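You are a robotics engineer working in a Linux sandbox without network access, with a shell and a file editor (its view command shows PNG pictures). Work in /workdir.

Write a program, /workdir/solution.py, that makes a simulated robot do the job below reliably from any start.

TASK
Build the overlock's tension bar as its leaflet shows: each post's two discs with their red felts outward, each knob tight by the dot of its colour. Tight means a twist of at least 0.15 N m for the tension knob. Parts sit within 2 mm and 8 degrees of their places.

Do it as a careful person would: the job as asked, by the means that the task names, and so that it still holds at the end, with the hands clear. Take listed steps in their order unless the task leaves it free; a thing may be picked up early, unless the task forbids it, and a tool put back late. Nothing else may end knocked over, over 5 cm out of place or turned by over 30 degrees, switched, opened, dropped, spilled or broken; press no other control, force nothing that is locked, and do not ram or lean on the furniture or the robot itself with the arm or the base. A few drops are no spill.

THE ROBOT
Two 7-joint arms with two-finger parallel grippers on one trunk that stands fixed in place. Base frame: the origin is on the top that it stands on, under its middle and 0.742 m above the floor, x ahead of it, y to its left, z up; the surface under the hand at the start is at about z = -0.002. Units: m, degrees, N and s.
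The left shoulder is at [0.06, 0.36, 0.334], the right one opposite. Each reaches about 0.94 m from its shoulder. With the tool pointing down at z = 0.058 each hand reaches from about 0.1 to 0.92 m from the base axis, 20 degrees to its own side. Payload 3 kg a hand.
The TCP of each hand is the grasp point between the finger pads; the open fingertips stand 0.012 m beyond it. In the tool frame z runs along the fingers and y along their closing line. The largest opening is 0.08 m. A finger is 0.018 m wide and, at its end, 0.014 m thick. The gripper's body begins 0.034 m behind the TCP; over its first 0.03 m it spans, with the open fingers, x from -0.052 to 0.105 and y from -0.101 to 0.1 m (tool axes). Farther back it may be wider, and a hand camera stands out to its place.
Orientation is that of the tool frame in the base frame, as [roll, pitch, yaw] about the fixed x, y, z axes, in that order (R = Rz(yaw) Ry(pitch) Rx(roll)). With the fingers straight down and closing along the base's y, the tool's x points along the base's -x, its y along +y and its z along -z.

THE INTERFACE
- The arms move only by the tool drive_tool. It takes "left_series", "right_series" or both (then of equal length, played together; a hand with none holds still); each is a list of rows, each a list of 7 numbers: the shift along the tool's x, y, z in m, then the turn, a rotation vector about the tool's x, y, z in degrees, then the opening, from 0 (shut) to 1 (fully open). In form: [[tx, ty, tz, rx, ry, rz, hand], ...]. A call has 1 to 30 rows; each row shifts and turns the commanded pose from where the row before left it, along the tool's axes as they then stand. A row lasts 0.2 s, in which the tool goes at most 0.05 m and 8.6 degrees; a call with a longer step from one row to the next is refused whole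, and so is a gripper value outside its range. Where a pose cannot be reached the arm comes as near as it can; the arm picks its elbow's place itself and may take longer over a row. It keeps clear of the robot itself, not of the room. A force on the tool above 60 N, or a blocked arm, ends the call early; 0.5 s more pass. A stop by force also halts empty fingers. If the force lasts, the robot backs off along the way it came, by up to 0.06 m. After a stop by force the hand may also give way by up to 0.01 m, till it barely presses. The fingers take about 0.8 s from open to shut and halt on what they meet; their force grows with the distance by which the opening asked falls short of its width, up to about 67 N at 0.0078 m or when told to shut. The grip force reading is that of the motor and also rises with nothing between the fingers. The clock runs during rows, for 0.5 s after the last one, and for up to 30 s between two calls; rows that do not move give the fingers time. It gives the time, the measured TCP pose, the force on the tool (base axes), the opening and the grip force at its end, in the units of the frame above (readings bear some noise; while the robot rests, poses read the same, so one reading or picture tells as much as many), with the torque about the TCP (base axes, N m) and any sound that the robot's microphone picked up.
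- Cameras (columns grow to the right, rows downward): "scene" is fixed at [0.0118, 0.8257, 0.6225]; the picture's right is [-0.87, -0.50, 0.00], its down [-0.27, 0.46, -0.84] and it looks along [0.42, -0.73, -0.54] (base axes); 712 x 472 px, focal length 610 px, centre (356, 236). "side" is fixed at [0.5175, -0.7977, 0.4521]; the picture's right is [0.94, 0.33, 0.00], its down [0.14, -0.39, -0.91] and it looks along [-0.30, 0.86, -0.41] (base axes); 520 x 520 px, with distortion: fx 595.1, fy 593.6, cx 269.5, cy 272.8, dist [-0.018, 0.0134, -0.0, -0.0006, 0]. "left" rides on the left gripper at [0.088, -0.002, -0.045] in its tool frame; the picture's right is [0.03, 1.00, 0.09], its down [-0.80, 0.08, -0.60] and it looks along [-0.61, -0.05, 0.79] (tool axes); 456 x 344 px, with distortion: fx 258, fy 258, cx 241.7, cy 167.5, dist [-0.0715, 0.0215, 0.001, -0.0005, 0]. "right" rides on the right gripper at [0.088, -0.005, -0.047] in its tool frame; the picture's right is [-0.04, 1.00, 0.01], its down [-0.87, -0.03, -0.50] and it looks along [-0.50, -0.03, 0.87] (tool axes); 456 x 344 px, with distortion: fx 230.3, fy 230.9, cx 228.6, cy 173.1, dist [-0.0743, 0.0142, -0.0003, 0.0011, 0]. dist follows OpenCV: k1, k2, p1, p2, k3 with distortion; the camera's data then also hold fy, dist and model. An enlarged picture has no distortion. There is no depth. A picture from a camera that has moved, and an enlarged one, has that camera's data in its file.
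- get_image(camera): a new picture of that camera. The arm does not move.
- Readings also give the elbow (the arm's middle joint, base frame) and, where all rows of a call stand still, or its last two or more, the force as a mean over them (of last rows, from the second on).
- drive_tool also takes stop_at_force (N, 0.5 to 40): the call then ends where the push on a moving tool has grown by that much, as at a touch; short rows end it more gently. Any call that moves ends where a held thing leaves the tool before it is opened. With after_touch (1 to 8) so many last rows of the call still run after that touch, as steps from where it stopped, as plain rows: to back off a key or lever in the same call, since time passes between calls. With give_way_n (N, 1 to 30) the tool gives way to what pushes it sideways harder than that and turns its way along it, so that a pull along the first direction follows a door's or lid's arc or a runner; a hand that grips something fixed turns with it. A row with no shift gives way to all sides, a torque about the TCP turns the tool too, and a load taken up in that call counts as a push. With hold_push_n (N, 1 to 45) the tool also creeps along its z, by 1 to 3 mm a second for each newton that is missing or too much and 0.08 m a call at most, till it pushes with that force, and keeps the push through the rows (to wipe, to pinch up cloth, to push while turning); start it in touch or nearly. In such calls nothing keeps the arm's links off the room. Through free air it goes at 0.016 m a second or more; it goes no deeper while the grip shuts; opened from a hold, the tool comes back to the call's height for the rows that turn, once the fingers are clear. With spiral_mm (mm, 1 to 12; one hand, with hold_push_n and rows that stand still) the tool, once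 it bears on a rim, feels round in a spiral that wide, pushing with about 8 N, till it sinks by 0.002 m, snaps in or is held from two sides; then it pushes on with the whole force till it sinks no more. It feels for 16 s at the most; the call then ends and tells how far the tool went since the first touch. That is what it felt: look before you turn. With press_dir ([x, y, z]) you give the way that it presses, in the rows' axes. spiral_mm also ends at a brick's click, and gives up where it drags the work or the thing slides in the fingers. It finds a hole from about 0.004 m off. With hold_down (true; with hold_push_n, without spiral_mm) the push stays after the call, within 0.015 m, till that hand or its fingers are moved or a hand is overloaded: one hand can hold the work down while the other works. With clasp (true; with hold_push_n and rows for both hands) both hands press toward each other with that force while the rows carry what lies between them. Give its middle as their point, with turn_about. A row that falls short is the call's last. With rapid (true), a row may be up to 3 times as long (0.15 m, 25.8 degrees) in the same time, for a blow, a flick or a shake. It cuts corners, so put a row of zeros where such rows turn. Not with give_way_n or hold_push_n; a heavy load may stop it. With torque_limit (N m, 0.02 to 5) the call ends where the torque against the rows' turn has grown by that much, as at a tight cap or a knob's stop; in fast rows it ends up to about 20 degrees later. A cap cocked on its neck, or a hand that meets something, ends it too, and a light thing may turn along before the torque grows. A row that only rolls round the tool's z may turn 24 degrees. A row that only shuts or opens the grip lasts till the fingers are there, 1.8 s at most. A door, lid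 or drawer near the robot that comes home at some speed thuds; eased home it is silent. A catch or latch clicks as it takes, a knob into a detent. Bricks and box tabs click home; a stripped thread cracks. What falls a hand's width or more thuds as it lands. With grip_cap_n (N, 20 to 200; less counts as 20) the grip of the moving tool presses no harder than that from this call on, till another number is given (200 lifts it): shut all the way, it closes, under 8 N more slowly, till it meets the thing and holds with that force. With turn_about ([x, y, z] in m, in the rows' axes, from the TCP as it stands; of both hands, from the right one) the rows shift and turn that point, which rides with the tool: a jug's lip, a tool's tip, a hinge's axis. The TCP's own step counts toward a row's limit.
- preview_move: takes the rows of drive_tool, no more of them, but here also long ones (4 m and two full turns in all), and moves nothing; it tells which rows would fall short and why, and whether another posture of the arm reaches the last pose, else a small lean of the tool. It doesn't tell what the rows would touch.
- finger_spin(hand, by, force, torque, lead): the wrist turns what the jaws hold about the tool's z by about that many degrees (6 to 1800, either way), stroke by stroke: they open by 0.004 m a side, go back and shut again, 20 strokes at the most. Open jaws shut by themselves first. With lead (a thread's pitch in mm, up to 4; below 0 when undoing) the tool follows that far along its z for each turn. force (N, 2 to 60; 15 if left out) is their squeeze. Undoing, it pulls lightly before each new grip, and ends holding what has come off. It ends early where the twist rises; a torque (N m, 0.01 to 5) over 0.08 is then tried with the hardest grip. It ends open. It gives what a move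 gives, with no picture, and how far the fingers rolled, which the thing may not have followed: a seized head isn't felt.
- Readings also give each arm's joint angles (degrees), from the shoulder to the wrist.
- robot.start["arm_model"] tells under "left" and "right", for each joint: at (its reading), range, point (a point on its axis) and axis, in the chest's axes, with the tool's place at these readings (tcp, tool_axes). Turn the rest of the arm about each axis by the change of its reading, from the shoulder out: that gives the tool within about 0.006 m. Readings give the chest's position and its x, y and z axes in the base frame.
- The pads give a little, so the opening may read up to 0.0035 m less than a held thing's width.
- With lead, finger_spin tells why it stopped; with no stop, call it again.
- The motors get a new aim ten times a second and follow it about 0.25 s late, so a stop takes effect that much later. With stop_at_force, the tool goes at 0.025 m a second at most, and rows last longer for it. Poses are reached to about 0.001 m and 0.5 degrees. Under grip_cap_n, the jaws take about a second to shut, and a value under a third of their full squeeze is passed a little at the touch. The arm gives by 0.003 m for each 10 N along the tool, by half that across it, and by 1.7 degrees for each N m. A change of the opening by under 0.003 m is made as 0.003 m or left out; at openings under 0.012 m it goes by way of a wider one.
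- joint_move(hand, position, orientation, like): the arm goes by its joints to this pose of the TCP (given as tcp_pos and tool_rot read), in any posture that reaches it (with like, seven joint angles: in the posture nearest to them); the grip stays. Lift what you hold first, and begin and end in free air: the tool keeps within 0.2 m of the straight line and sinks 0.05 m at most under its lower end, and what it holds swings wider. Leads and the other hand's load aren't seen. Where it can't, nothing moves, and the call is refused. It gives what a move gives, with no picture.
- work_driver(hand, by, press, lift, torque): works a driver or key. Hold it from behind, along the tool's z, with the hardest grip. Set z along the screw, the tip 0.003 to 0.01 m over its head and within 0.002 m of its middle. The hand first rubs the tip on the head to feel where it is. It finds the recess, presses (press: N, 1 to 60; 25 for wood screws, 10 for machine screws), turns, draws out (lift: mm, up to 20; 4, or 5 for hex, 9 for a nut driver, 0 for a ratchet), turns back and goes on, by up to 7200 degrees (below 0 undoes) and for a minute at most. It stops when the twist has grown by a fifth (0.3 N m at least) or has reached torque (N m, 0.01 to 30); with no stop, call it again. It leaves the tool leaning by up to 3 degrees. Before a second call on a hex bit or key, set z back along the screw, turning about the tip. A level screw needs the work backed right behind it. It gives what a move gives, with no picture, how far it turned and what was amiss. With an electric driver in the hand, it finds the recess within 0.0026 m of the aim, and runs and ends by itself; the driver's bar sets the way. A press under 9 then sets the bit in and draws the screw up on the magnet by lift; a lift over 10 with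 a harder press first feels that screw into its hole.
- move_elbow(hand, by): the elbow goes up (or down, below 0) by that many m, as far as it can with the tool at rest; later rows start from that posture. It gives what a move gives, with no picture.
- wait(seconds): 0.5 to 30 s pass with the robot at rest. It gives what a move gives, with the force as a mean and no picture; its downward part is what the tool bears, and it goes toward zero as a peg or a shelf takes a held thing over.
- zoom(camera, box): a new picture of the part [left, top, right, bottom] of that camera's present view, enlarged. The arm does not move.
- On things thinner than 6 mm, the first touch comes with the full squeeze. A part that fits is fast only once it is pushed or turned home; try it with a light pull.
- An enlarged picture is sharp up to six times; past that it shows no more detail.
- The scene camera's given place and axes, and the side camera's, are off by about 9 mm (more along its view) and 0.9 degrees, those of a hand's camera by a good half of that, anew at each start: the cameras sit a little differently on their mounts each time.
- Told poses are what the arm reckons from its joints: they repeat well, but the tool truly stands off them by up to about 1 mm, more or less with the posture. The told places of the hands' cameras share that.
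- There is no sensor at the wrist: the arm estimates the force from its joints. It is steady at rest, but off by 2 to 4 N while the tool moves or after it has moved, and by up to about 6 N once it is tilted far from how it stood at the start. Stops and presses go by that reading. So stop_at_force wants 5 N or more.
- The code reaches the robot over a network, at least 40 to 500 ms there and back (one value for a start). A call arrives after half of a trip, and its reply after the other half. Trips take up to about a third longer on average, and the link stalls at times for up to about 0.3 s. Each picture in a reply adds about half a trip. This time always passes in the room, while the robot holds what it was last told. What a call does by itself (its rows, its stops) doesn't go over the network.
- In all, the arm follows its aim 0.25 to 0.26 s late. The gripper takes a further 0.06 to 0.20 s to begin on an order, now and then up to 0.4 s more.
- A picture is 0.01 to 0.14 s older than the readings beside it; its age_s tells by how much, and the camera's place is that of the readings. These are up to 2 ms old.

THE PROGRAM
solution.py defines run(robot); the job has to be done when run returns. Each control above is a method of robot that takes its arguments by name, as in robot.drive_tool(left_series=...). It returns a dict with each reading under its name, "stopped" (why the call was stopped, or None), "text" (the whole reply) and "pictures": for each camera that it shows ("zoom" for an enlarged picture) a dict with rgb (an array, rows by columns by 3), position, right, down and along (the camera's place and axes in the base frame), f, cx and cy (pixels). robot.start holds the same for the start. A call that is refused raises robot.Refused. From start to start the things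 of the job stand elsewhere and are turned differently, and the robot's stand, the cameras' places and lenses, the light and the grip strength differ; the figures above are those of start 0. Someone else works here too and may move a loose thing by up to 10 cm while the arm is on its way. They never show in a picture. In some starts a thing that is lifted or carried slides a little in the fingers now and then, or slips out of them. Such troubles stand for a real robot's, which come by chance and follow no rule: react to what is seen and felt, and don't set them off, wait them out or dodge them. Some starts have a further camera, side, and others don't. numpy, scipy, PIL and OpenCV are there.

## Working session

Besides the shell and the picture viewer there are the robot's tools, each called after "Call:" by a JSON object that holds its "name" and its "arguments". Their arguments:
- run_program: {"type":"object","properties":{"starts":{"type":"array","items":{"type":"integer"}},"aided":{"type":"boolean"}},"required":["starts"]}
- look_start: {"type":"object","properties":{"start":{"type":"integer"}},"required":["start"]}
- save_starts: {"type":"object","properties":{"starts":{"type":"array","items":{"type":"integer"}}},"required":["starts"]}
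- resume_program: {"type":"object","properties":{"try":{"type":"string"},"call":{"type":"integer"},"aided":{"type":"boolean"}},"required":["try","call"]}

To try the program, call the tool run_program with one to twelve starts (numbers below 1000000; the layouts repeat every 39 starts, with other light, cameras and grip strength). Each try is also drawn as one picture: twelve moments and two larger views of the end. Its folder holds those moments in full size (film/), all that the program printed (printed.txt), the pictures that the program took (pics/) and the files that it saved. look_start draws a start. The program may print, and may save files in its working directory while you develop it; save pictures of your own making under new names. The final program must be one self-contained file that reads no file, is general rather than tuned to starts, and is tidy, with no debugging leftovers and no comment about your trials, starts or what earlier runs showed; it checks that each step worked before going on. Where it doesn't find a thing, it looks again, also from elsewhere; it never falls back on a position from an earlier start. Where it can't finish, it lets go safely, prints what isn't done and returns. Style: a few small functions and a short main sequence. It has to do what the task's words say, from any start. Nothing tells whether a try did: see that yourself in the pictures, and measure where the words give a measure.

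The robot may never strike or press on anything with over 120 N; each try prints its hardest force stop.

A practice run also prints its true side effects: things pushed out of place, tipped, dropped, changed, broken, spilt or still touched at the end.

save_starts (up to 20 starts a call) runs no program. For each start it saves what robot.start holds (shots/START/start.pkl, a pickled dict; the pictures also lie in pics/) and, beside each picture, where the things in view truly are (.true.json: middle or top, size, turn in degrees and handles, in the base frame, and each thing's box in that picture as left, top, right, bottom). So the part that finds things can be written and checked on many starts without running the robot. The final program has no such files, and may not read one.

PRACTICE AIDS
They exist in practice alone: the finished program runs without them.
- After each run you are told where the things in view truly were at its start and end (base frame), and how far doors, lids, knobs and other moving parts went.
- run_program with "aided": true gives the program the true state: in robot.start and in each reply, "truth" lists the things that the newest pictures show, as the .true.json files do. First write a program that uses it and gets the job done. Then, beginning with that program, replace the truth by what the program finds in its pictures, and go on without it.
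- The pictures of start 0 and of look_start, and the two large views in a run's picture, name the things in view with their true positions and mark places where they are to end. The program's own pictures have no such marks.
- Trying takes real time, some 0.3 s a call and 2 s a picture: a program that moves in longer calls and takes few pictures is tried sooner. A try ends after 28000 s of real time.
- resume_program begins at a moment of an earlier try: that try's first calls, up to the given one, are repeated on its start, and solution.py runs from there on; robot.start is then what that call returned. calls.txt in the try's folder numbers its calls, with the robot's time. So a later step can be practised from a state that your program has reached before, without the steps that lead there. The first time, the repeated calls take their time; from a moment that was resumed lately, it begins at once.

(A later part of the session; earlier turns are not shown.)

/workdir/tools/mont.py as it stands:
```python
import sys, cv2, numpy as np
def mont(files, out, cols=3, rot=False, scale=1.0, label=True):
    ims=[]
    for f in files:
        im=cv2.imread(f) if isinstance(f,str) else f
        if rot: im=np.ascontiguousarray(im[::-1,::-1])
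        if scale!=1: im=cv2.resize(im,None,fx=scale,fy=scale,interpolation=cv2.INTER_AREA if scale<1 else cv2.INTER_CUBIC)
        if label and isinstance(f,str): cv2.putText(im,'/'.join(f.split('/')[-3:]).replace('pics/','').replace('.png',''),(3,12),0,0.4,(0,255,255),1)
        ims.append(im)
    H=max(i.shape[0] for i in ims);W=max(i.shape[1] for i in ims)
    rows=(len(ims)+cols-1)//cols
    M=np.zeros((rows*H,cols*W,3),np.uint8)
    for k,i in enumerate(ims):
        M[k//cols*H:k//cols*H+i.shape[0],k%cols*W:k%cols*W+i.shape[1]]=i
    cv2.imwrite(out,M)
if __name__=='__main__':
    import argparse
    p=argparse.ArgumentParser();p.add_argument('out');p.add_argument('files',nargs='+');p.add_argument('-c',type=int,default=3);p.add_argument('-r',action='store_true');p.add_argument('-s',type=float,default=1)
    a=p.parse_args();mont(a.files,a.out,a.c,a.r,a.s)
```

View /workdir/tmp/a.png

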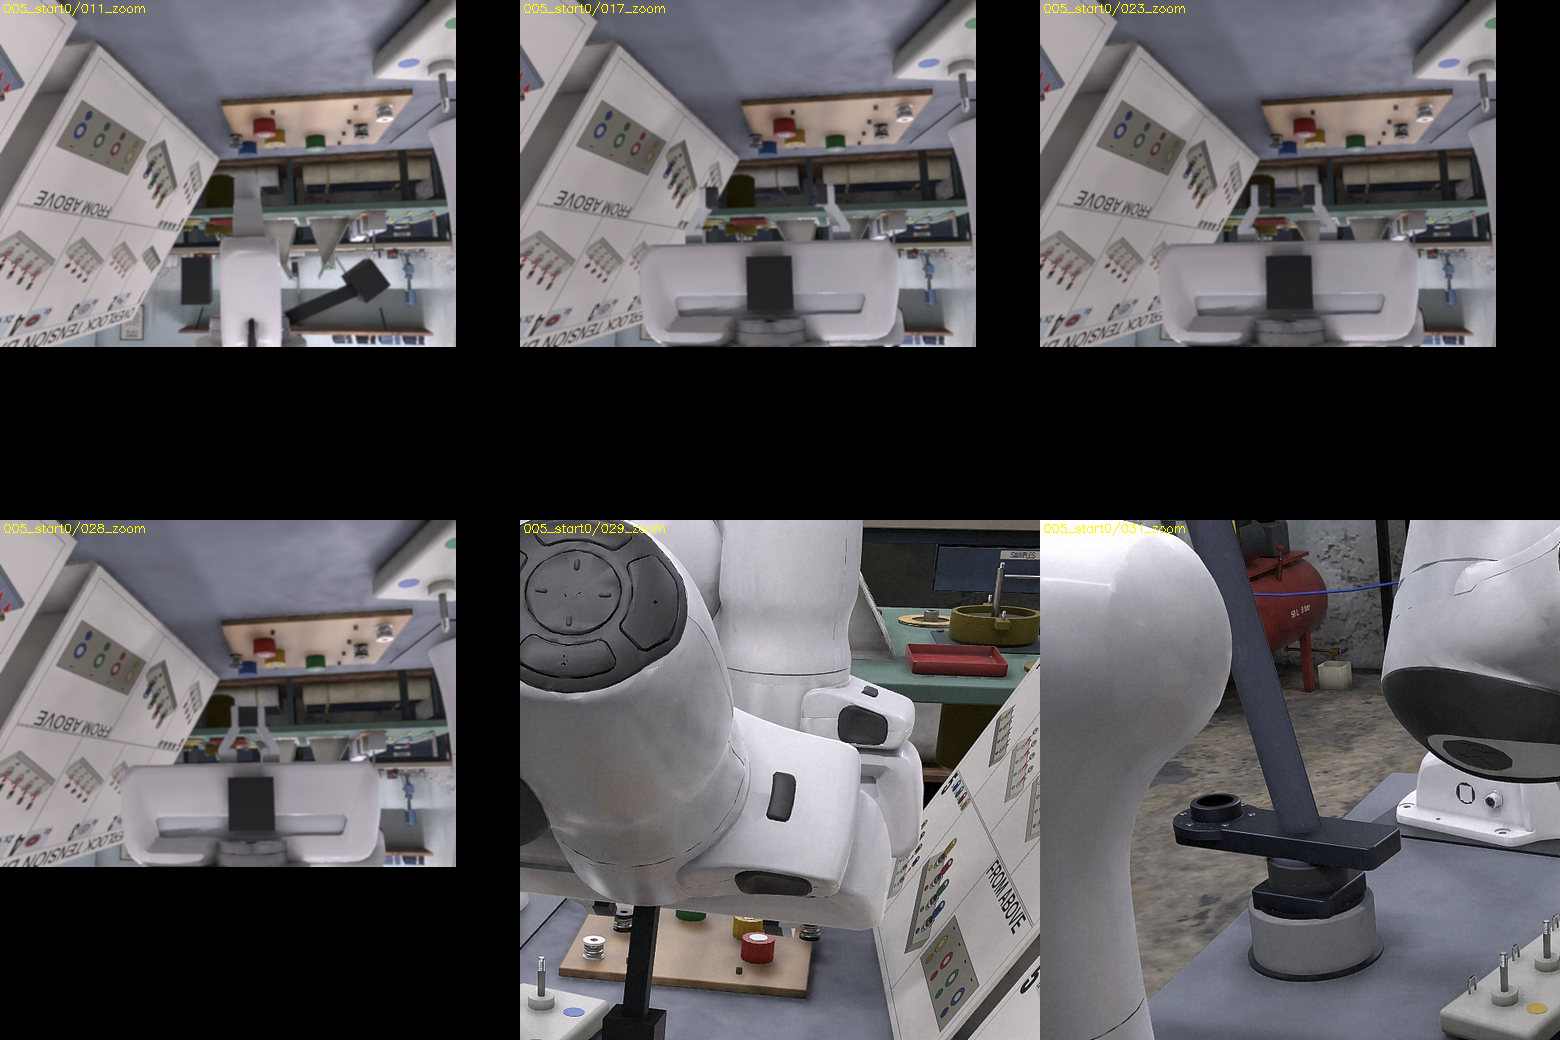

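```bash
cd /workdir; mkdir -p src; cat > src/00_geom.py <<'EOF'
"""Builds the overlock's tension bar: two discs, a spring and a knob on each of its four posts."""
import itertools
from dataclasses import dataclass

import cv2
import numpy as np
from scipy import ndimage, optimize
from scipy.spatial.transform import Rotation

MM = 0.001
UP = np.array([0.0, 0.0, 1.0])


class Trouble(Exception):
    """A step did not work as it should."""


# ---------------------------------------------------------------- geometry

def pose(rotation=np.eye(3), place=(0, 0, 0)):
    matrix = np.eye(4)
    matrix[:3, :3], matrix[:3, 3] = rotation, place
    return matrix


def turn(vector):
    """Rotation matrix of a rotation vector in degrees."""
    return Rotation.from_rotvec(np.array(vector, float), degrees=True).as_matrix()


def turn_of(rotation):
    return Rotation.from_matrix(rotation[:3, :3]).as_rotvec(degrees=True)


def apply(matrix, points):
    return np.asarray(points) @ matrix[:3, :3].T + matrix[:3, 3]


def shifted(matrix, by):
    return pose(place=by) @ matrix


def unit(vectors):
    return vectors / np.maximum(np.linalg.norm(vectors, axis=-1, keepdims=True), 1e-12)


def length(vectors):
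    return np.linalg.norm(vectors, axis=-1)


def angle_between(a, b):
    return np.degrees(np.arccos(np.clip(unit(a) @ unit(b), -1, 1)))


def swing(a, b):
    """The smallest rotation that takes direction a to direction b."""
    return turn(unit(np.cross(a, b)) * angle_between(a, b))


def wrap(degrees, middle=0.0):
    return (degrees - middle + 180) % 360 - 180 + middle


def hanging(heading, pitch=0.0):
    """Tool axes with the fingers down; the camera looks along the heading, and pitch swings the fingers toward it."""
    return turn(UP * heading) @ np.diag([-1.0, 1.0, -1.0]) @ turn([0, pitch, 0])


inverse = np.linalg.inv


class View:
    """An undistorted picture with its camera's pose."""

    def __init__(self, picture, correction):
        self.rgb = picture["rgb"]
        axes = np.array([picture["right"], picture["down"], picture["along"]]).T
        self.told = pose(Rotation.from_matrix(axes).as_matrix(), picture["position"])
        self.pose = self.told @ correction
        self.f, self.middle = picture["f"], np.array([picture["cx"], picture["cy"]]) - 0.5

    @property
    def eye(self):
        return self.pose[:3, 3]

    def project(self, points):
        local = (points - self.eye) @ self.pose[:3, :3]
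        return local[..., :2] / np.maximum(local[..., 2:], 1e-6) * self.f + self.middle

    def rays(self, pixels):
        flat = (np.asarray(pixels) - self.middle) / self.f
        return unit(np.concatenate([flat, np.ones_like(flat[..., :1])], -1) @ self.pose[:3, :3].T)

    def on_level(self, pixels, z):
        rays = self.rays(pixels)
        return self.eye + rays * (z - self.eye[2]) / np.minimum(rays[..., 2:], -1e-3)

    def scale(self, point):
        """Pixels per metre at a point."""
        return self.f / ((point - self.eye) @ self.pose[:3, 2])

    def shows(self, pixels, margin=2):
        return np.all((pixels >= margin) & (pixels < np.array(self.rgb.shape[1::-1]) - 1 - margin), -1)


def sample(image, pixels):
    """Bilinear values of an image at a two-dimensional array of pixel places."""
    return cv2.remap(image, np.float32(pixels), None, cv2.INTER_LINEAR, borderMode=cv2.BORDER_REPLICATE)
EOF
cat > src/10_arm.py <<'EOF'


# ---------------------------------------------------------------- one arm with its camera

FULL_GAP = 0.08


class Arm:
    def __init__(self, robot, side):
        self.robot, self.side, self.sign = robot, side, 1 if side == "left" else -1
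        start = robot.start
        self.shoulder = np.add(start["chest position"], start["arm_model"][side]["point"][0])
        self.read(start, resync=True)
        self.opening = self.gap
        self.lens = start["pictures"][side]
        self.mount = inverse(self.pose) @ View(self.lens, np.eye(4)).told
        self.correction = np.eye(4)

    def read(self, reply, resync=False):
        rotation = Rotation.from_euler("xyz", reply[f"{self.side}_tool_rot"], degrees=True).as_matrix()
        self.pose = pose(rotation, reply[f"{self.side}_tcp_pos"])
        self.gap = reply[f"{self.side}_finger_gap"]
        self.force = np.array(reply[f"{self.side}_wrist_force"])
        self.torque = np.array(reply[f"{self.side}_wrist_torque"])
        self.joints = np.array(reply[f"{self.side}_joint angles"])
        if resync or reply["stopped"]:
            self.aim = self.pose
        return reply

    @property
    def place(self):
        return self.pose[:3, 3]

    @property
    def camera(self):
        """The camera's pose in the tool frame."""
        return self.mount @ self.correction

    def polar(self, tool):
        """Reach, bearing and height about the shoulder, and the heading within the wrist's range."""
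        x, y, z = tool[:3, 3] - self.shoulder
        bearing = np.degrees(np.arctan2(y, x))
        heading = np.degrees(np.arctan2(-tool[0, 1], tool[1, 1]))
        return np.array([np.hypot(x, y), bearing, z, wrap(heading, bearing - 45 * self.sign)])

    def path(self, start, goal, step):
        """Poses from start to goal: short ways run straight, long ones swing round the shoulder."""
        a, b = self.polar(start), self.polar(goal)
        way = goal[:3, 3] - start[:3, 3]
        tilt = turn_of(turn(UP * -b[3]) @ goal[:3, :3] @ start[:3, :3].T @ turn(UP * a[3]))
        count = int(max(1.1 * length(way) / step, np.hypot(b[3] - a[3], length(tilt)) / 7.5)) + 1
        for t in np.arange(1, count + 1) / count:
            reach, bearing, z, heading = a + (b - a) * t
            place = self.shoulder + turn(UP * bearing) @ [reach, 0, z]
            rotation = turn(UP * heading) @ turn(tilt * t) @ turn(UP * -a[3]) @ start[:3, :3]
            yield pose(rotation, place if length(way[:2]) > 0.06 else start[:3, 3] + way * t)

    def rows(self, goals, step):
        poses = [self.aim]
        for goal in goals:
            poses += self.path(poses[-1], goal, step)
        steps = [inverse(a) @ b for a, b in zip(poses, poses[1:])]
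        return [[*map(float, s[:3, 3]), *map(float, turn_of(s)), min(self.opening / FULL_GAP, 1.0)] for s in steps]

    def drive(self, rows, **options):
        """Plays rows; returns why the arm stopped, or None."""
        for first in range(0, len(rows), 30):
            for row in rows[first:first + 30]:
                self.aim = self.aim @ pose(turn(row[3:6]), row[:3])
            reply = self.read(self.robot.drive_tool(**{f"{self.side}_series": rows[first:first + 30]}, **options))
            if reply["stopped"]:
                return reply["stopped"]
        return None

    def move(self, *goals, step=0.04, rest=2, **options):
        rows = self.rows(goals, step)
        return self.drive(rows + [[0.0] * 6 + rows[-1][6:]] * rest, **options)

    def set_opening(self, opening, **options):
        self.opening = float(opening)
        return self.drive([[0.0] * 6 + [min(self.opening / FULL_GAP, 1.0)]] * 2, **options)

    def zoom(self, box):
        height, width = self.lens["rgb"].shape[:2]
        box = np.clip(box, 0, [width, height, width, height])
        reply = self.robot.zoom(camera=self.side, box=[float(edge) for edge in box])
        return View(reply["pictures"]["zoom"], self.correction)

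    def pixel(self, point):
        """Where a point lies in the plain picture, and the pixels per metre there."""
        local = apply(inverse(self.pose @ self.camera), point)
        flat = local[:2] / max(local[2], 1e-3)
        k1, k2 = self.lens.get("dist", [0, 0])[:2]
        bend = 1 + k1 * (flat @ flat) + k2 * (flat @ flat) ** 2
        return flat * bend * self.lens["f"] + [self.lens["cx"], self.lens["cy"]], self.lens["f"] * length(local) / max(local[2], 1e-3) ** 2

    def sees(self, point, radius):
        pixel, scale = self.pixel(point)
        return bool(np.all(pixel > radius * scale) and np.all(pixel < np.array(self.lens["rgb"].shape[1::-1]) - radius * scale))

    def look(self, point, radius):
        """An enlarged picture of the ball with this radius about a point."""
        size = np.array(self.lens["rgb"].shape[1::-1])
        pixel, scale = self.pixel(point)
        half = size * np.clip(radius * scale / size[1], 1 / 12, 1 / 2)
        middle = np.clip(pixel, half, size - half)
        return self.zoom([*(middle - half), *(middle + half)])
EOF
cat > src/dev_rec.py <<'EOF'


import pickle as _pickle, time as _time, traceback as _tb
class Recorder:
    def __init__(s, robot):
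        s._r = robot; s.start = robot.start; s.Refused = robot.Refused; s.log = [('start', {}, s._pack(robot.start), None)]; s.tag = None; s.truth = robot.start.get('truth'); s.t = 0
    def _pack(s, r):
        r = dict(r); r['pictures'] = {k: dict(v, rgb=cv2.imencode('.png', v['rgb'], [cv2.IMWRITE_PNG_COMPRESSION, 1])[1].tobytes()) for k, v in r.get('pictures', {}).items()}
        return r
    def __getattr__(s, name):
        f = getattr(s._r, name)
        def call(**kw):
            try: r = f(**kw)
            except s._r.Refused as e:
                s.log.append((name, kw, {'refused': str(e)}, s.tag)); raise
            s.log.append((name, kw, s._pack(r), s.tag)); s.truth = r.get('truth'); s.t = r.get('t', s.t); s.last = r
            return r
        return call
    def save(s):
        _pickle.dump(s.log, open('log.pkl', 'wb'))
_run = run
def run(robot):
    np.set_printoptions(precision=4, suppress=True, linewidth=200)
    rec = Recorder(robot); t0 = _time.time()
    import builtins, io
    global print
    out = []
    def print(*a, **k):
        out.append('[%d %.0fs] ' % (len(rec.log) - 1, rec.t) + ' '.join(map(str, a)))
    try: _run(rec)
    except Exception: out.append(_tb.format_exc()); builtins.print('CRASH', out[-1][-300:])
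    finally:
        rec.save(); open('out.txt', 'w').write('\n'.join(out) + '\n'); builtins.print('real %.0f s' % (_time.time() - t0), out[-1][:200] if out else '')
EOF
cat > tmp/collect.py <<'EOF'


def survey_pose(arm, y, x=0.31, z=0.37, lean=0):
    axis = arm.camera[:3, 2]
    tool = pose(hanging(0, np.degrees(np.arctan2(-axis[0], axis[2])) - lean))
    return shifted(tool, np.array([x, y, z]) - apply(tool, arm.camera[:3, 3]))

def run(robot):
    arms = [Arm(robot, 'left'), Arm(robot, 'right')]
    things = {}
    def note():
        for t in robot.truth or []:
            if 'centre' in t: things[(t['name'], tuple(np.round(np.array(t['centre'])[:2] / 0.01)))] = t
    note()
    park = lambda a: pose(hanging(a.sign * 25), [0.42, a.sign * 0.53, 0.40])
    for a in arms:
        print(a.move(shifted(a.aim, UP * (0.40 - a.place[2])), park(a)), a.joints)
    for a in arms:
        H, W = a.lens['rgb'].shape[:2]
        for y in (0.40, 0.24, 0.08):
            print(a.move(survey_pose(a, a.sign * y, lean=8)), a.joints)
            robot.tag = ('survey', a.side); a.zoom([0, 0, W, H]); note()
            for u, v in itertools.product((0.14, 0.42), (0, 0.28, 0.56)):
                robot.tag = ('tile', a.side); a.zoom([u * W, v * H, (u + 0.44) * W, (v + 0.44) * H])
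            for t in list(things.values()):
                if 'bar' not in t['name'] and abs(np.clip(t['centre'][1], -0.45, 0.45) - a.sign * y) < 0.08:
                    robot.tag = ('far', a.side, t); a.look(np.array(t['centre']), 0.03)
            for s in (-1, 1):
                robot.tag = ('finger', a.side, s, a.gap); a.look(apply(a.pose, [0.009, s * (a.gap / 2 + 0.005), 0.008]), 0.014)
        bar = [t for t in things.values() if 'bar' in t['name']][0]
        B = pose(turn(UP * bar['yaw']), [*bar['centre'][:2], bar['foot_top_z'][0]])
        bearing = a.polar(B)[1]
        for k, (rel, z, pitch) in enumerate([(0, 0.2, 20), (-60, 0.13, 0), (0, 0.13, 0), (60, 0.13, 0), (0, 0.085, 0), (0, 0.24, 0)]):
            a.opening = [0.08, 0.06, 0.04, 0.02, 0.027, 0.08][k]
            T = pose(hanging(bearing + rel, pitch), [*bar['centre'][:2], z])
            T = shifted(T, -T[:3, 0] * [1, 1, 0] * 0.02)
            print(a.move(T, rest=4), a.joints)
            robot.tag = ('bar', a.side, bar); a.zoom([0, 0, W, H])
            for i in range(4):
                P = apply(B, [(i - 1.5) * 0.064, -0.01, 0.03])
                if a.sees(P, 0.01):
                    robot.tag = ('post', a.side, bar, i); a.look(P, 0.033)
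            for s in (-1, 1):
                robot.tag = ('finger', a.side, s, a.gap); a.look(apply(a.pose, [0.009, s * (a.gap / 2 + 0.005), 0.008]), 0.014)
        print(a.move(park(a)), a.joints)
EOF
cat src/00_geom.py src/10_arm.py tmp/collect.py src/dev_rec.py > solution.py
```

```text
(no output)
```

Call:
{"name": "run_program", "arguments": {"starts": [0,4,17,19], "aided": true}}

```text
start 0: the program ran to its end; ended at 103 s after 169 calls; force stops 0; side effects: none; picture: runs/006_start0/film.png
truly, at the start (base frame, m): tension bar middle [0.214, 0.026, 0.028], turned 81.0 degrees; tension disc middle [0.351, -0.134, 0.017], turned -83.0 degrees; tension disc middle [0.439, -0.117, 0.017], turned 107.0 degrees; needle spring middle [0.391, 0.36, 0.014], turned -153.0 degrees; tension disc middle [0.449, -0.168, 0.017], turned -70.0 degrees; tension disc middle [0.361, -0.185, 0.017], turned 99.0 degrees; needle spring middle [0.234, 0.327, 0.014], turned 43.0 degrees; tension disc middle [0.371, -0.237, 0.017], turned -80.0 degrees; tension disc middle [0.46, -0.219, 0.017], turned -91.0 degrees; looper spring middle [0.227, 0.255, 0.014], turned -56.0 degrees; tension disc middle [0.469, -0.27, 0.017], turned 97.0 degrees; tension disc middle [0.381, -0.287, 0.017], turned -86.0 degrees; looper spring middle [0.455, -0.312, 0.006], turned 19.0 degrees; tension knob middle [0.34, 0.347, 0.015], turned -105.0 degrees; tension knob middle [0.356, 0.299, 0.015], turned 167.0 degrees; tension knob middle [0.282, 0.378, 0.015], turned 3.0 degrees
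truly, at the end (base frame, m): tension bar middle [0.214, 0.026, 0.028], turned 81.0 degrees; tension disc middle [0.351, -0.134, 0.017], turned -83.0 degrees; tension disc middle [0.439, -0.117, 0.017], turned 107.0 degrees; needle spring middle [0.391, 0.36, 0.014], turned -153.0 degrees; tension disc middle [0.449, -0.168, 0.017], turned -70.0 degrees; tension disc middle [0.361, -0.185, 0.017], turned 99.0 degrees; needle spring middle [0.234, 0.327, 0.014], turned 43.0 degrees; tension disc middle [0.371, -0.237, 0.017], turned -80.0 degrees; tension disc middle [0.46, -0.219, 0.017], turned -91.0 degrees; looper spring middle [0.227, 0.255, 0.014], turned -56.0 degrees; tension disc middle [0.469, -0.27, 0.017], turned 97.0 degrees; tension disc middle [0.381, -0.287, 0.017], turned -86.0 degrees; looper spring middle [0.455, -0.312, 0.006], turned 19.0 degrees; tension knob middle [0.34, 0.347, 0.015], turned -105.0 degrees; tension knob middle [0.356, 0.299, 0.015], turned 167.0 degrees; tension knob middle [0.282, 0.378, 0.015], turned 3.0 degrees
real 85 s [169 103s] None [ -2.6 -30.9 -19.3 137.2 -10.2  72.4   8.8]

start 4: the program ran to its end; ended at 168 s after 166 calls; force stops 0; side effects: none; picture: runs/006_start4/film.png
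truly, at the start (base frame, m): tension bar middle [0.274, 0.033, 0.025], turned -73.0 degrees; tension disc middle [0.376, -0.135, 0.013], turned 78.0 degrees; tension disc middle [0.463, -0.116, 0.013], turned -76.0 degrees; needle spring middle [0.24, 0.23, 0.01], turned 114.0 degrees; tension disc middle [0.475, -0.166, 0.013], turned -95.0 degrees; tension disc middle [0.387, -0.185, 0.013], turned 93.0 degrees; needle spring middle [0.291, 0.297, 0.01], turned -88.0 degrees; tension disc middle [0.399, -0.236, 0.013], turned 106.0 degrees; tension disc middle [0.486, -0.217, 0.013], turned 90.0 degrees; looper spring middle [0.261, 0.339, 0.01], turned -128.0 degrees; tension disc middle [0.498, -0.267, 0.013], turned -85.0 degrees; tension disc middle [0.41, -0.287, 0.013], turned -61.0 degrees; looper spring middle [0.437, -0.321, 0.002], turned -4.0 degrees; tension knob middle [0.31, 0.403, 0.012], turned 13.0 degrees; tension knob middle [0.402, 0.247, 0.012], turned -120.0 degrees; tension knob middle [0.329, 0.241, 0.012], turned 120.0 degrees
truly, at the end (base frame, m): tension bar middle [0.274, 0.033, 0.025], turned -73.0 degrees; tension disc middle [0.376, -0.135, 0.013], turned 78.0 degrees; tension disc middle [0.463, -0.116, 0.013], turned -76.0 degrees; needle spring middle [0.24, 0.23, 0.01], turned 114.0 degrees; tension disc middle [0.475, -0.166, 0.013], turned -95.0 degrees; tension disc middle [0.387, -0.185, 0.013], turned 93.0 degrees; needle spring middle [0.291, 0.297, 0.01], turned -88.0 degrees; tension disc middle [0.399, -0.236, 0.013], turned 106.0 degrees; tension disc middle [0.486, -0.217, 0.013], turned 90.0 degrees; looper spring middle [0.261, 0.339, 0.01], turned -128.0 degrees; tension disc middle [0.498, -0.267, 0.013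], turned -85.0 degrees; tension disc middle [0.41, -0.287, 0.013], turned -61.0 degrees; looper spring middle [0.437, -0.321, 0.002], turned -4.0 degrees; tension knob middle [0.31, 0.403, 0.012], turned 13.0 degrees; tension knob middle [0.402, 0.247, 0.012], turned -120.0 degrees; tension knob middle [0.329, 0.241, 0.012], turned 120.0 degrees
real 111 s [166 168s] None [ -1.9 -31.  -19.9 137.2 -10.4  72.5   8.8]

start 17: the program ran to its end; ended at 108 s after 167 calls; force stops 0; side effects: none; picture: runs/006_start17/film.png
truly, at the start (base frame, m): tension bar middle [0.202, 0.03, 0.022], turned 74.0 degrees; tension disc middle [0.244, -0.174, 0.011], turned -91.0 degrees; tension disc middle [0.333, -0.183, 0.011], turned -118.0 degrees; needle spring middle [0.327, 0.355, 0.008], turned -10.0 degrees; tension disc middle [0.328, -0.235, 0.011], turned -106.0 degrees; tension disc middle [0.239, -0.227, 0.011], turned -94.0 degrees; needle spring middle [0.311, -0.169, 0.008], turned -55.0 degrees; tension disc middle [0.234, -0.278, 0.011], turned 108.0 degrees; tension disc middle [0.324, -0.287, 0.011], turned -95.0 degrees; looper spring middle [0.336, 0.298, 0.008], turned -51.0 degrees; tension disc middle [0.319, -0.338, 0.011], turned -106.0 degrees; tension disc middle [0.229, -0.33, 0.011], turned 94.0 degrees; looper spring middle [0.285, 0.265, 0.008], turned 97.0 degrees; tension knob middle [0.401, 0.204, 0.009], turned -8.0 degrees; tension knob middle [0.465, 0.336, 0.009], turned 47.0 degrees; tension knob middle [0.27, -0.379, 0.001], turned 3.0 degrees
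truly, at the end (base frame, m): tension bar middle [0.202, 0.03, 0.022], turned 74.0 degrees; tension disc middle [0.244, -0.174, 0.011], turned -91.0 degrees; tension disc middle [0.333, -0.183, 0.011], turned -118.0 degrees; needle spring middle [0.327, 0.355, 0.008], turned -10.0 degrees; tension disc middle [0.328, -0.235, 0.011], turned -106.0 degrees; tension disc middle [0.239, -0.227, 0.011], turned -94.0 degrees; needle spring middle [0.311, -0.169, 0.008], turned -55.0 degrees; tension disc middle [0.234, -0.278, 0.011], turned 108.0 degrees; tension disc middle [0.324, -0.287, 0.011], turned -95.0 degrees; looper spring middle [0.336, 0.298, 0.008], turned -51.0 degrees; tension disc middle [0.319, -0.338, 0.011], turned -106.0 degrees; tension disc middle [0.229, -0.33, 0.011], turned 94.0 degrees; looper spring middle [0.285, 0.265, 0.008], turned 97.0 degrees; tension knob middle [0.401, 0.204, 0.009], turned -8.0 degrees; tension knob middle [0.465, 0.336, 0.009], turned 47.0 degrees; tension knob middle [0.27, -0.379, 0.001], turned 3.0 degrees
real 88 s [167 108s] None [ -8.4 -29.9 -14.3 137.2  -7.6  72.1   6.6]

start 19: the program ran to its end; ended at 126 s after 169 calls; force stops 0; side effects: none; picture: runs/006_start19/film.png
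truly, at the start (base frame, m): tension bar middle [0.25, 0.023, 0.021], turned 71.0 degrees; tension disc middle [0.24, 0.398, 0.01], turned -77.0 degrees; tension disc middle [0.33, 0.393, 0.01], turned 73.0 degrees; needle spring middle [0.271, -0.256, 0.007], turned 81.0 degrees; tension disc middle [0.326, 0.34, 0.01], turned 70.0 degrees; tension disc middle [0.237, 0.346, 0.01], turned -110.0 degrees; needle spring middle [0.184, -0.283, 0.007], turned -88.0 degrees; tension disc middle [0.233, 0.294, 0.01], turned 96.0 degrees; tension disc middle [0.324, 0.288, 0.01], turned 74.0 degrees; looper spring middle [0.219, -0.163, 0.007], turned -17.0 degrees; tension disc middle [0.321, 0.236, 0.01], turned 93.0 degrees; tension disc middle [0.231, 0.242, 0.01], turned 67.0 degrees; looper spring middle [0.161, -0.149, -0.001], turned -91.0 degrees; tension knob middle [0.323, -0.281, 0.008], turned 26.0 degrees; tension knob middle [0.339, -0.244, 0.008], turned -46.0 degrees; tension knob middle [0.296, -0.377, 0.005], turned 68.0 degrees
truly, at the end (base frame, m): tension bar middle [0.25, 0.023, 0.021], turned 71.0 degrees; tension disc middle [0.24, 0.398, 0.01], turned -77.0 degrees; tension disc middle [0.33, 0.393, 0.01], turned 73.0 degrees; needle spring middle [0.271, -0.256, 0.007], turned 81.0 degrees; tension disc middle [0.326, 0.34, 0.01], turned 70.0 degrees; tension disc middle [0.237, 0.346, 0.01], turned -110.0 degrees; needle spring middle [0.184, -0.283, 0.007], turned -88.0 degrees; tension disc middle [0.233, 0.294, 0.01], turned 96.0 degrees; tension disc middle [0.324, 0.288, 0.01], turned 74.0 degrees; looper spring middle [0.219, -0.163, 0.007], turned -17.0 degrees; tension disc middle [0.321, 0.236, 0.01], turned 93.0 degrees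; tension disc middle [0.231, 0.242, 0.01], turned 67.0 degrees; looper spring middle [0.161, -0.149, -0.001], turned -91.0 degrees; tension knob middle [0.323, -0.281, 0.008], turned 26.0 degrees; tension knob middle [0.339, -0.244, 0.008], turned -46.0 degrees; tension knob middle [0.296, -0.377, 0.005], turned 68.0 degrees
real 96 s [169 126s] None [-31.2 -29.1   5.1 137.5   2.5  71.3  -2.7]
```

```bash
cd /workdir; ls runs; du -sh runs/*; df -h . | tail -1; cat runs/*start19/out.txt
```

```text
002_start0
004_start0
005_start0
006_start0
006_start17
006_start19
006_start4
12M	runs/002_start0
16M	runs/004_start0
14M	runs/005_start0
59M	runs/006_start0
69M	runs/006_start17
72M	runs/006_start19
61M	runs/006_start4
/dev/vda        252G  1.8G   80G   3% /
[1 5s] None [  4.3 -32.2 -24.8 137.1 -13.7  73.1  12.1]
[2 8s] None [-30.2 -29.    4.2 137.4   2.1  71.6  -2.2]
[3 10s] None [ 16.1 -26.  -20.2 146.3  -8.9  81.6   2.5]
[17 17s] None [ 25.8 -21.3  -7.7 143.9   4.8  78.9  17.3]
[31 24s] None [ 33.6  -8.4   2.6 131.6  14.2  75.9  30.2]
[41 31s] None [ 45.4  -1.7  15.1 139.2   0.7  62.5  -0.8]
[49 38s] None [ 48.3  -1.7  15.  157.1   1.2  24.3 -58.4]
[56 43s] None [ 45.3  -0.4  15.3 155.3   0.8  25.   -0.6]
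[64 49s] None [ 42.6  -1.6  15.7 157.    1.2  24.5  56.5]
[72 55s] None [ 45.4   8.4  13.8 154.9  -6.8  16.8   5. ]
[79 60s] None [ 45.1 -17.2  15.8 151.4   6.6  45.5  -4.8]
[87 67s] None [ -0.8 -31.  -20.8 137.1 -10.8  72.7   9.4]
[88 70s] None [-19.2 -21.7  12.8 145.4   0.6  84.3  -8.8]
[99 76s] None [-10.1 -20.4  25.4 142.6  14.2  84.8   6.8]
[114 84s] None [ -2.1  -7.8  36.4 130.8  20.   81.1  25.4]
[125 91s] None [ 13.8   7.3  50.3 131.   -5.6  64.6   4.5]
[133 97s] None [ 16.8   5.5  43.3 149.2  -8.   27.1  63.4]
[141 103s] None [  9.    9.1  52.4 147.  -15.5  28.5  11.4]
[148 109s] None [ -2.6  10.5  65.3 148.7 -20.3  28.3 -43.2]
[155 114s] None [ 20.1  17.1  38.8 145.9 -27.7  23.1  19.8]
[162 119s] None [ 14.1 -14.7  49.7 144.   15.6  46.6 -11.6]
[169 126s] None [-31.2 -29.1   5.1 137.5   2.5  71.3  -2.7]
```

```bash
cd /workdir; cat > tools/dev.py <<'EOF'
import sys, glob, pickle, re, cv2, numpy as np
sys.path.insert(0,'/workdir/tools')
from mont import mont
np.set_printoptions(precision=3,suppress=True,linewidth=200)
def load(run):
    return pickle.load(open(run+'/log.pkl','rb'))
def pic(entry,cam='zoom'):
    p=entry[2]['pictures'][cam]; return dict(p,rgb=cv2.imdecode(np.frombuffer(p['rgb'],np.uint8),1))
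def start_of(log):
    s=dict(log[0][2]); s['pictures']={k:pic(log[0],k) for k in s['pictures']}; return s
class Stub:
    def __init__(s,log): s.start=start_of(log)
def bgr(im,text=None):
    im=np.ascontiguousarray(im[:,:,::-1]); im=cv2.resize(im,(456,344)) if abs(im.shape[0]-344)>20 and text=='fit' else im
    if text: cv2.putText(im,str(text),(3,22),0,0.7,(0,255,255),2)
    return im
def source(upto='99'):
    return ''.join(open(f).read() for f in sorted(glob.glob('/workdir/src/[0-9]*.py')) if f.split('/')[-1][:2]<=upto)
def module(upto='99'):
    open('/workdir/tmp/sol.py','w').write(source(upto)); sys.path.insert(0,'/workdir/tmp'); import sol; return sol
EOF
cat > tmp/v.py <<'EOF'
import sys; sys.path.insert(0,'tools')
from dev import *
A=[];B=[];C=[]
for run in sorted(glob.glob('runs/006_*')):
    log=load(run); Z=[e for e in log if e[0]=='zoom']
    A+=[bgr(pic(e)['rgb']) for e in Z if e[3][0]=='survey']
    B+=[bgr(pic(e)['rgb'][20:320,78:378]) for e in Z if e[3][0]=='far'][:15]
    C+=[bgr(pic(e)['rgb']) for e in Z if e[3][0]=='finger'][0::7]
mont(A,'tmp/a.png',6,scale=0.6);mont(B,'tmp/b.png',10,scale=0.5);mont(C,'tmp/c.png',6,scale=0.55)
EOF
python3 tmp/v.py
```

```text
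(no output)
```

View /workdir/tmp/a.png

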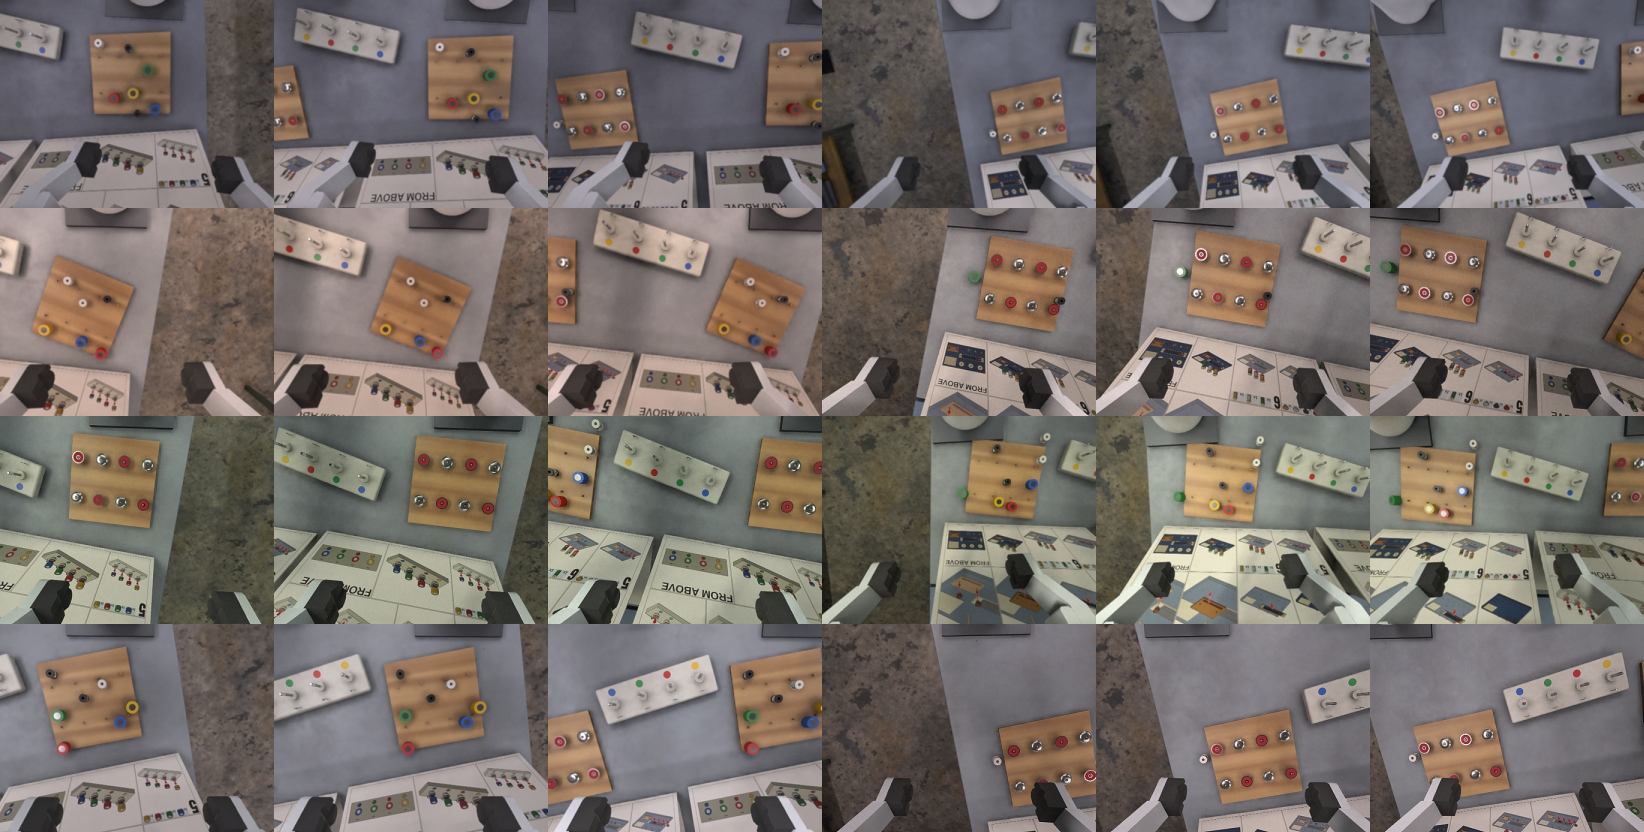

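View /workdir/tmp/b.png

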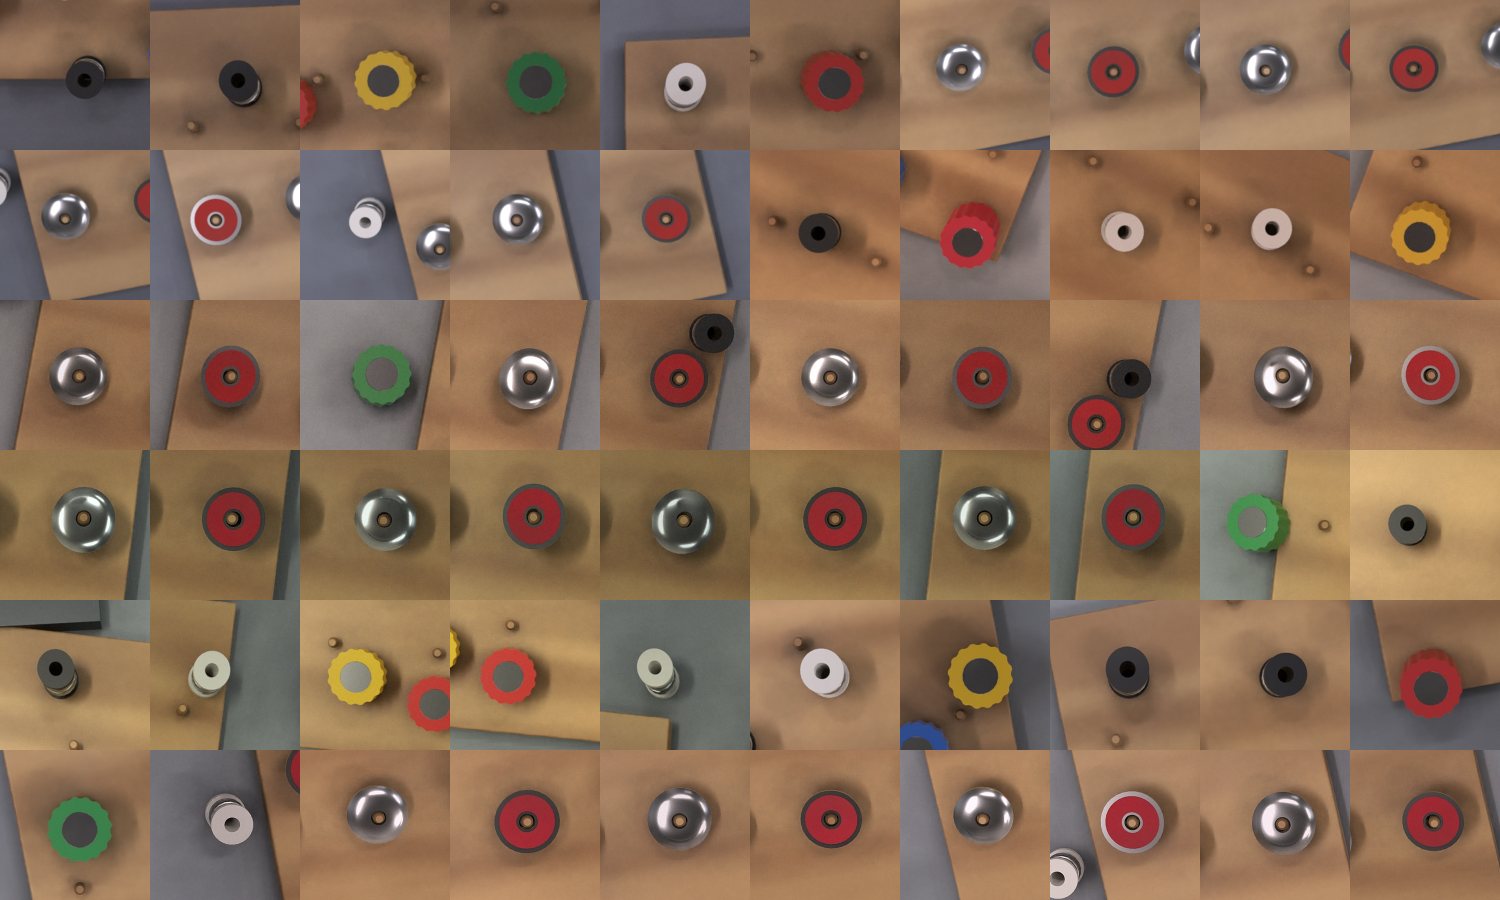

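View /workdir/tmp/c.png

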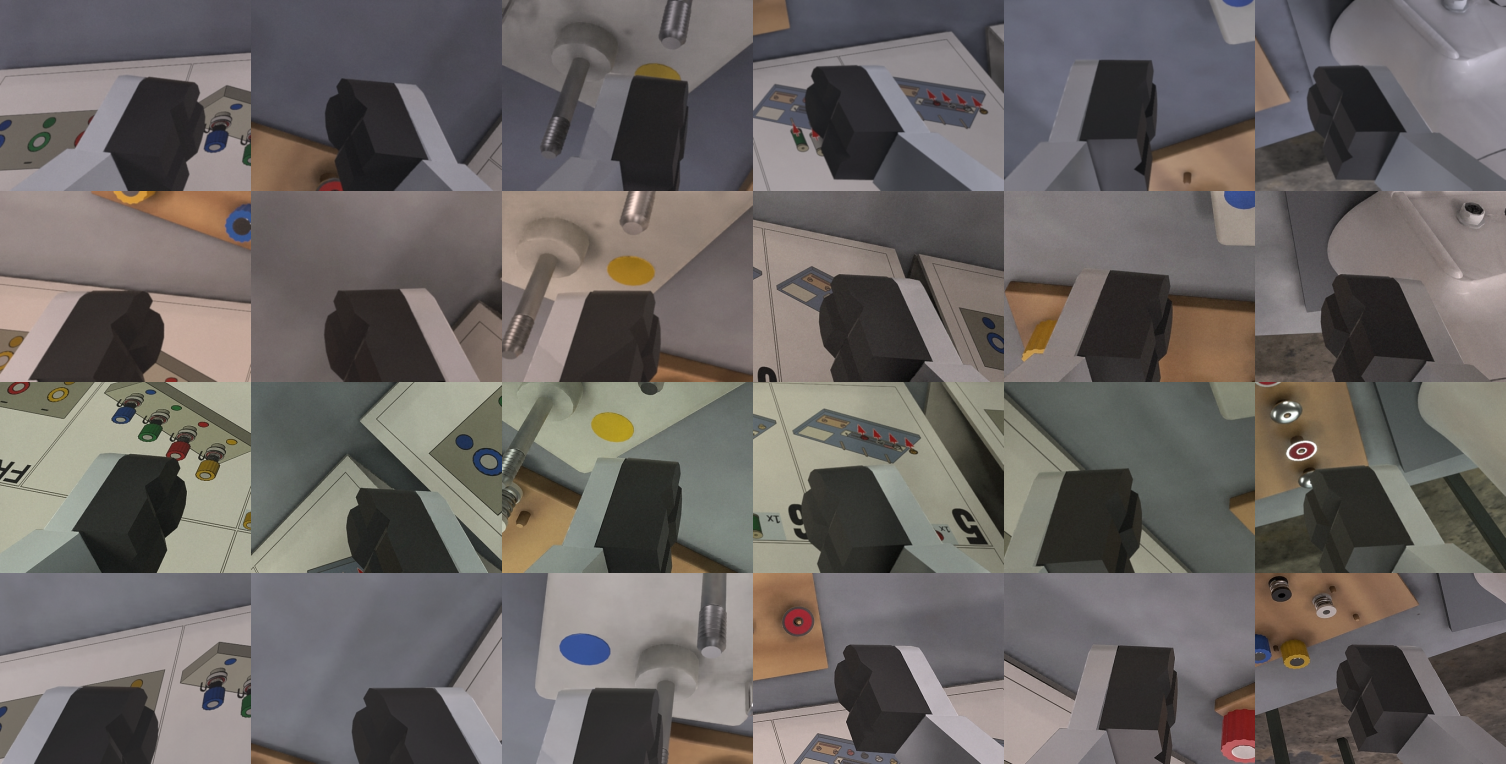

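```bash
cd /workdir; cat > tmp/ba.py <<'EOF'
import sys; sys.path.insert(0,'tools')
from dev import *
S=module('10'); from sol import *
HUE=[45,0,135,220]
def dot_edge(view,i):
    hsv=cv2.cvtColor(cv2.GaussianBlur(view.rgb,(0,0),1.5).astype(np.float32)/255,cv2.COLOR_RGB2HSV)
    m=((abs(wrap(hsv[...,0]-HUE[i]))<[12,15,45,20][i])&(hsv[...,1]>[0.62,.5,.3,.42][i])).astype(np.uint8)
    img=cv2.GaussianBlur(view.rgb.astype(np.float32),(0,0),1.0)
    for c in sorted(cv2.findContours(m,0,1)[0],key=len)[::-1][:3]:
        if len(c)<60: continue
        (cx,cy),(a,b),an=cv2.fitEllipse(c)
        if abs(cv2.contourArea(c)/(np.pi*a*b/4)-1)>0.02 or not view.shows(c[:,0],5).all(): continue
        t=np.linspace(0,2*np.pi,40,endpoint=False); R=turn(UP*an)[:2,:2]
        p=np.c_[a/2*np.cos(t),b/2*np.sin(t)]@R.T+[cx,cy]; n=unit(np.c_[b*np.cos(t),a*np.sin(t)]@R.T)
        s=np.arange(-6,6.01,0.25); pr=sample(img,p[:,None]+n[:,None]*s[:,None]); g=length(np.gradient(pr,axis=1))**4
        off=(g*s).sum(1)/g.sum(1)
        if off.std()>0.4: continue
        return p+n*off[:,None]
data={}
for run in sorted(glob.glob('runs/006_*')):
    log=load(run)
    for side in ('left','right'):
        arm=Arm(Stub(log),side); obs=[]; k=-1
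        for e in log:
            if e[0]=='zoom' and e[3][1]==side:
                if e[3][0]=='bar': k+=1
                if e[3][0]=='post':
                    v=View(pic(e),np.eye(4)); p=dot_edge(v,e[3][3]); bar=e[3][2]
                    if p is not None: obs.append((v,e[3][3],p,k))
        def res(x,pr=0.5):
            C=pose(turn(x[:3]),x[3:6]*MM); B=pose(turn(UP*x[9]),x[6:9]*MM); out=[]
            for v,i,p,k in obs:
                E=x[12+6*k:18+6*k]
                T=v.told@inverse(arm.mount); v.pose=pose(turn(E[3:]*0.1)@T[:3,:3],T[:3,3]+E[:3]*MM)@arm.mount@C
                q=apply(inverse(B),v.on_level(p,B[2,3]))/MM
                out.append((np.hypot(q[:,0]-(i-1.5)*x[10],q[:,1])-x[11])/0.1)
            return np.concatenate(out+[x[12:]/pr,x[:3]/0.5,x[3:6]/5])
        x0=np.r_[np.zeros(6),np.array(bar['centre'][:2])*1000,bar['foot_top_z'][0]*1000+18,bar['yaw'],62,8,np.zeros(36)]
        r=optimize.least_squares(res,x0); x=r.x; sd=np.sqrt(np.diag(inverse(r.jac.T@r.jac)))
        d=turn(UP*x[9]).T@(x[6:9]-x0[6:9])
        print(run[-7:],side,len(obs),'rms %.3f'%(r.fun[:-42].std()*0.1),'rot',x[:3],'t',x[3:6],'bar',d,'%.2f'%(x[9]-x0[9]),x[10:12],'E',x[12:].reshape(6,6).std(0))
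        data[run,side]=x
print('sd',sd[:12])
pickle.dump(data,open('tmp/ba.pkl','wb'))
EOF
python3 tmp/ba.py
```

```text
_start0 left 13 rms 0.525 rot [14.303 -4.48  -2.472] t [ 8.847 51.17  51.944] bar [ -1.225  -1.867 162.611] 2.45 [2.501 8.803] E [ 4.816  4.253 30.43   1.13   0.323  0.085]
_start0 right 18 rms 0.282 rot [ 6.442  4.126 -4.092] t [-417.191  200.009  125.052] bar [ -0.241  -1.508 167.96 ] 10.65 [ -0.683 455.94 ] E [ 1.713  0.442 22.679  2.745 17.556  0.089]
start17 left 19 rms 0.334 rot [10.     0.095 -3.109] t [257.469 202.348 172.71 ] bar [  0.468   0.179 159.262] -2.04 [ -0.383 331.72 ] E [ 1.609  0.664 24.278  2.771 13.294  0.043]
start17 right 19 rms 0.296 rot [  8.45    8.77  -10.657] t [-426.66   142.326  111.692] bar [ -0.858   0.158 178.063] -159.85 [  0.579 439.398] E [ 1.861  0.883 21.773  2.373 16.183  0.095]
start19 left 18 rms 0.366 rot [ 9.54  -2.685 -5.098] t [177.804 229.497 143.229] bar [  0.608   2.75  156.549] 0.01 [ -0.456 274.9  ] E [ 2.095  0.988 24.969  2.776 10.948  0.056]
start19 right 19 rms 0.385 rot [12.591  4.082 -1.365] t [-21.674  94.675  41.923] bar [ 25.061   9.788 205.072] -36.52 [ 2.185 31.456] E [ 5.847  9.777 34.868  1.345  1.933  0.287]
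_start4 left 20 rms 0.364 rot [11.126  4.704 -3.672] t [-30.069  94.379  23.351] bar [ 21.807  12.004 213.573] -31.70 [ 2.414 29.847] E [ 9.319  5.833 37.091  1.791  1.866  0.298]
_start4 right 17 rms 0.393 rot [ 9.637 -4.085 -4.119] t [-169.562  197.457  170.233] bar [  0.73    0.223 161.847] -176.36 [  0.288 258.877] E [ 0.894  1.124 22.472  2.659  9.151  0.017]
sd [0.43  0.433 0.434 2.896 1.797 2.021 0.896 0.479 2.025 1.519 0.065 2.863]
```

```bash
cd /workdir; python3 - <<'EOF'
s=open('tmp/ba.py').read()
s=s.replace("out.append((np.hypot(q[:,0]-(i-1.5)*x[10],q[:,1])-x[11])/0.1)","d=q[:,:2]-[(i-1.5)*x[10],0]; w=0.17/(v.eye[2]-B[2,3]); out.append(d.mean(0)*w if first else (length(d)-x[11])/0.1*w)").replace("def res(x,pr=0.5)","def res(x,first=False,pr=0.5)").replace("r=optimize.least_squares(res,x0)","r=optimize.least_squares(res,optimize.least_squares(res,x0,args=(True,),method='lm').x,method='lm')")
open('tmp/ba.py','w').write(s)
EOF
python3 tmp/ba.py
```

```text
_start0 left 13 rms 0.041 rot [ 0.531 -0.206 -0.406] t [-3.373  0.426 -5.464] bar [  0.468 -23.549   3.153] 0.04 [61.96   7.955] E [0.226 0.122 0.096 0.187 0.163 0.363]
_start0 right 18 rms 0.058 rot [ 0.025  0.378 -0.208] t [ 1.891  2.507 -4.353] bar [ -0.304 -23.206   3.008] -0.06 [61.98  7.96] E [0.125 0.154 0.185 0.226 0.154 0.197]
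start17 left 19 rms 0.045 rot [0.54  0.059 0.142] t [1.033 0.591 4.04 ] bar [ -0.222 -23.698   4.715] 0.33 [62.024  7.937] E [0.073 0.139 0.084 0.251 0.165 0.384]
start17 right 19 rms 0.053 rot [ 0.116 -0.322 -0.287] t [ 0.297  1.412 -1.008] bar [  0.334 -24.069   4.697] 0.27 [61.94  7.99] E [0.114 0.166 0.099 0.264 0.154 0.229]
start19 left 18 rms 0.056 rot [ 0.368 -0.143 -0.161] t [-3.541  4.999  2.284] bar [ -0.154 -23.514   4.11 ] 0.36 [62.184  8.028] E [0.12  0.084 0.231 0.599 0.298 0.294]
start19 right 19 rms 0.054 rot [0.12  0.406 0.136] t [5.229 1.318 3.992] bar [  0.233 -23.575   4.007] 0.21 [62.058  7.983] E [0.143 0.157 0.161 0.204 0.202 0.226]
_start4 left 20 rms 0.063 rot [ 0.367 -0.427  0.182] t [ 0.114  0.546 11.062] bar [  0.134 -24.      5.193] 0.41 [61.911  7.982] E [0.116 0.229 0.102 0.161 0.089 0.196]
_start4 right 17 rms 0.042 rot [-0.022 -0.211  0.021] t [-0.007  0.657 -5.107] bar [  0.291 -24.669   4.926] 0.95 [61.669  7.962] E [0.196 0.124 0.199 0.246 0.114 0.273]
sd [0.05  0.151 0.223 0.517 1.02  1.33  0.393 0.386 1.728 0.264 0.256 0.033]
```

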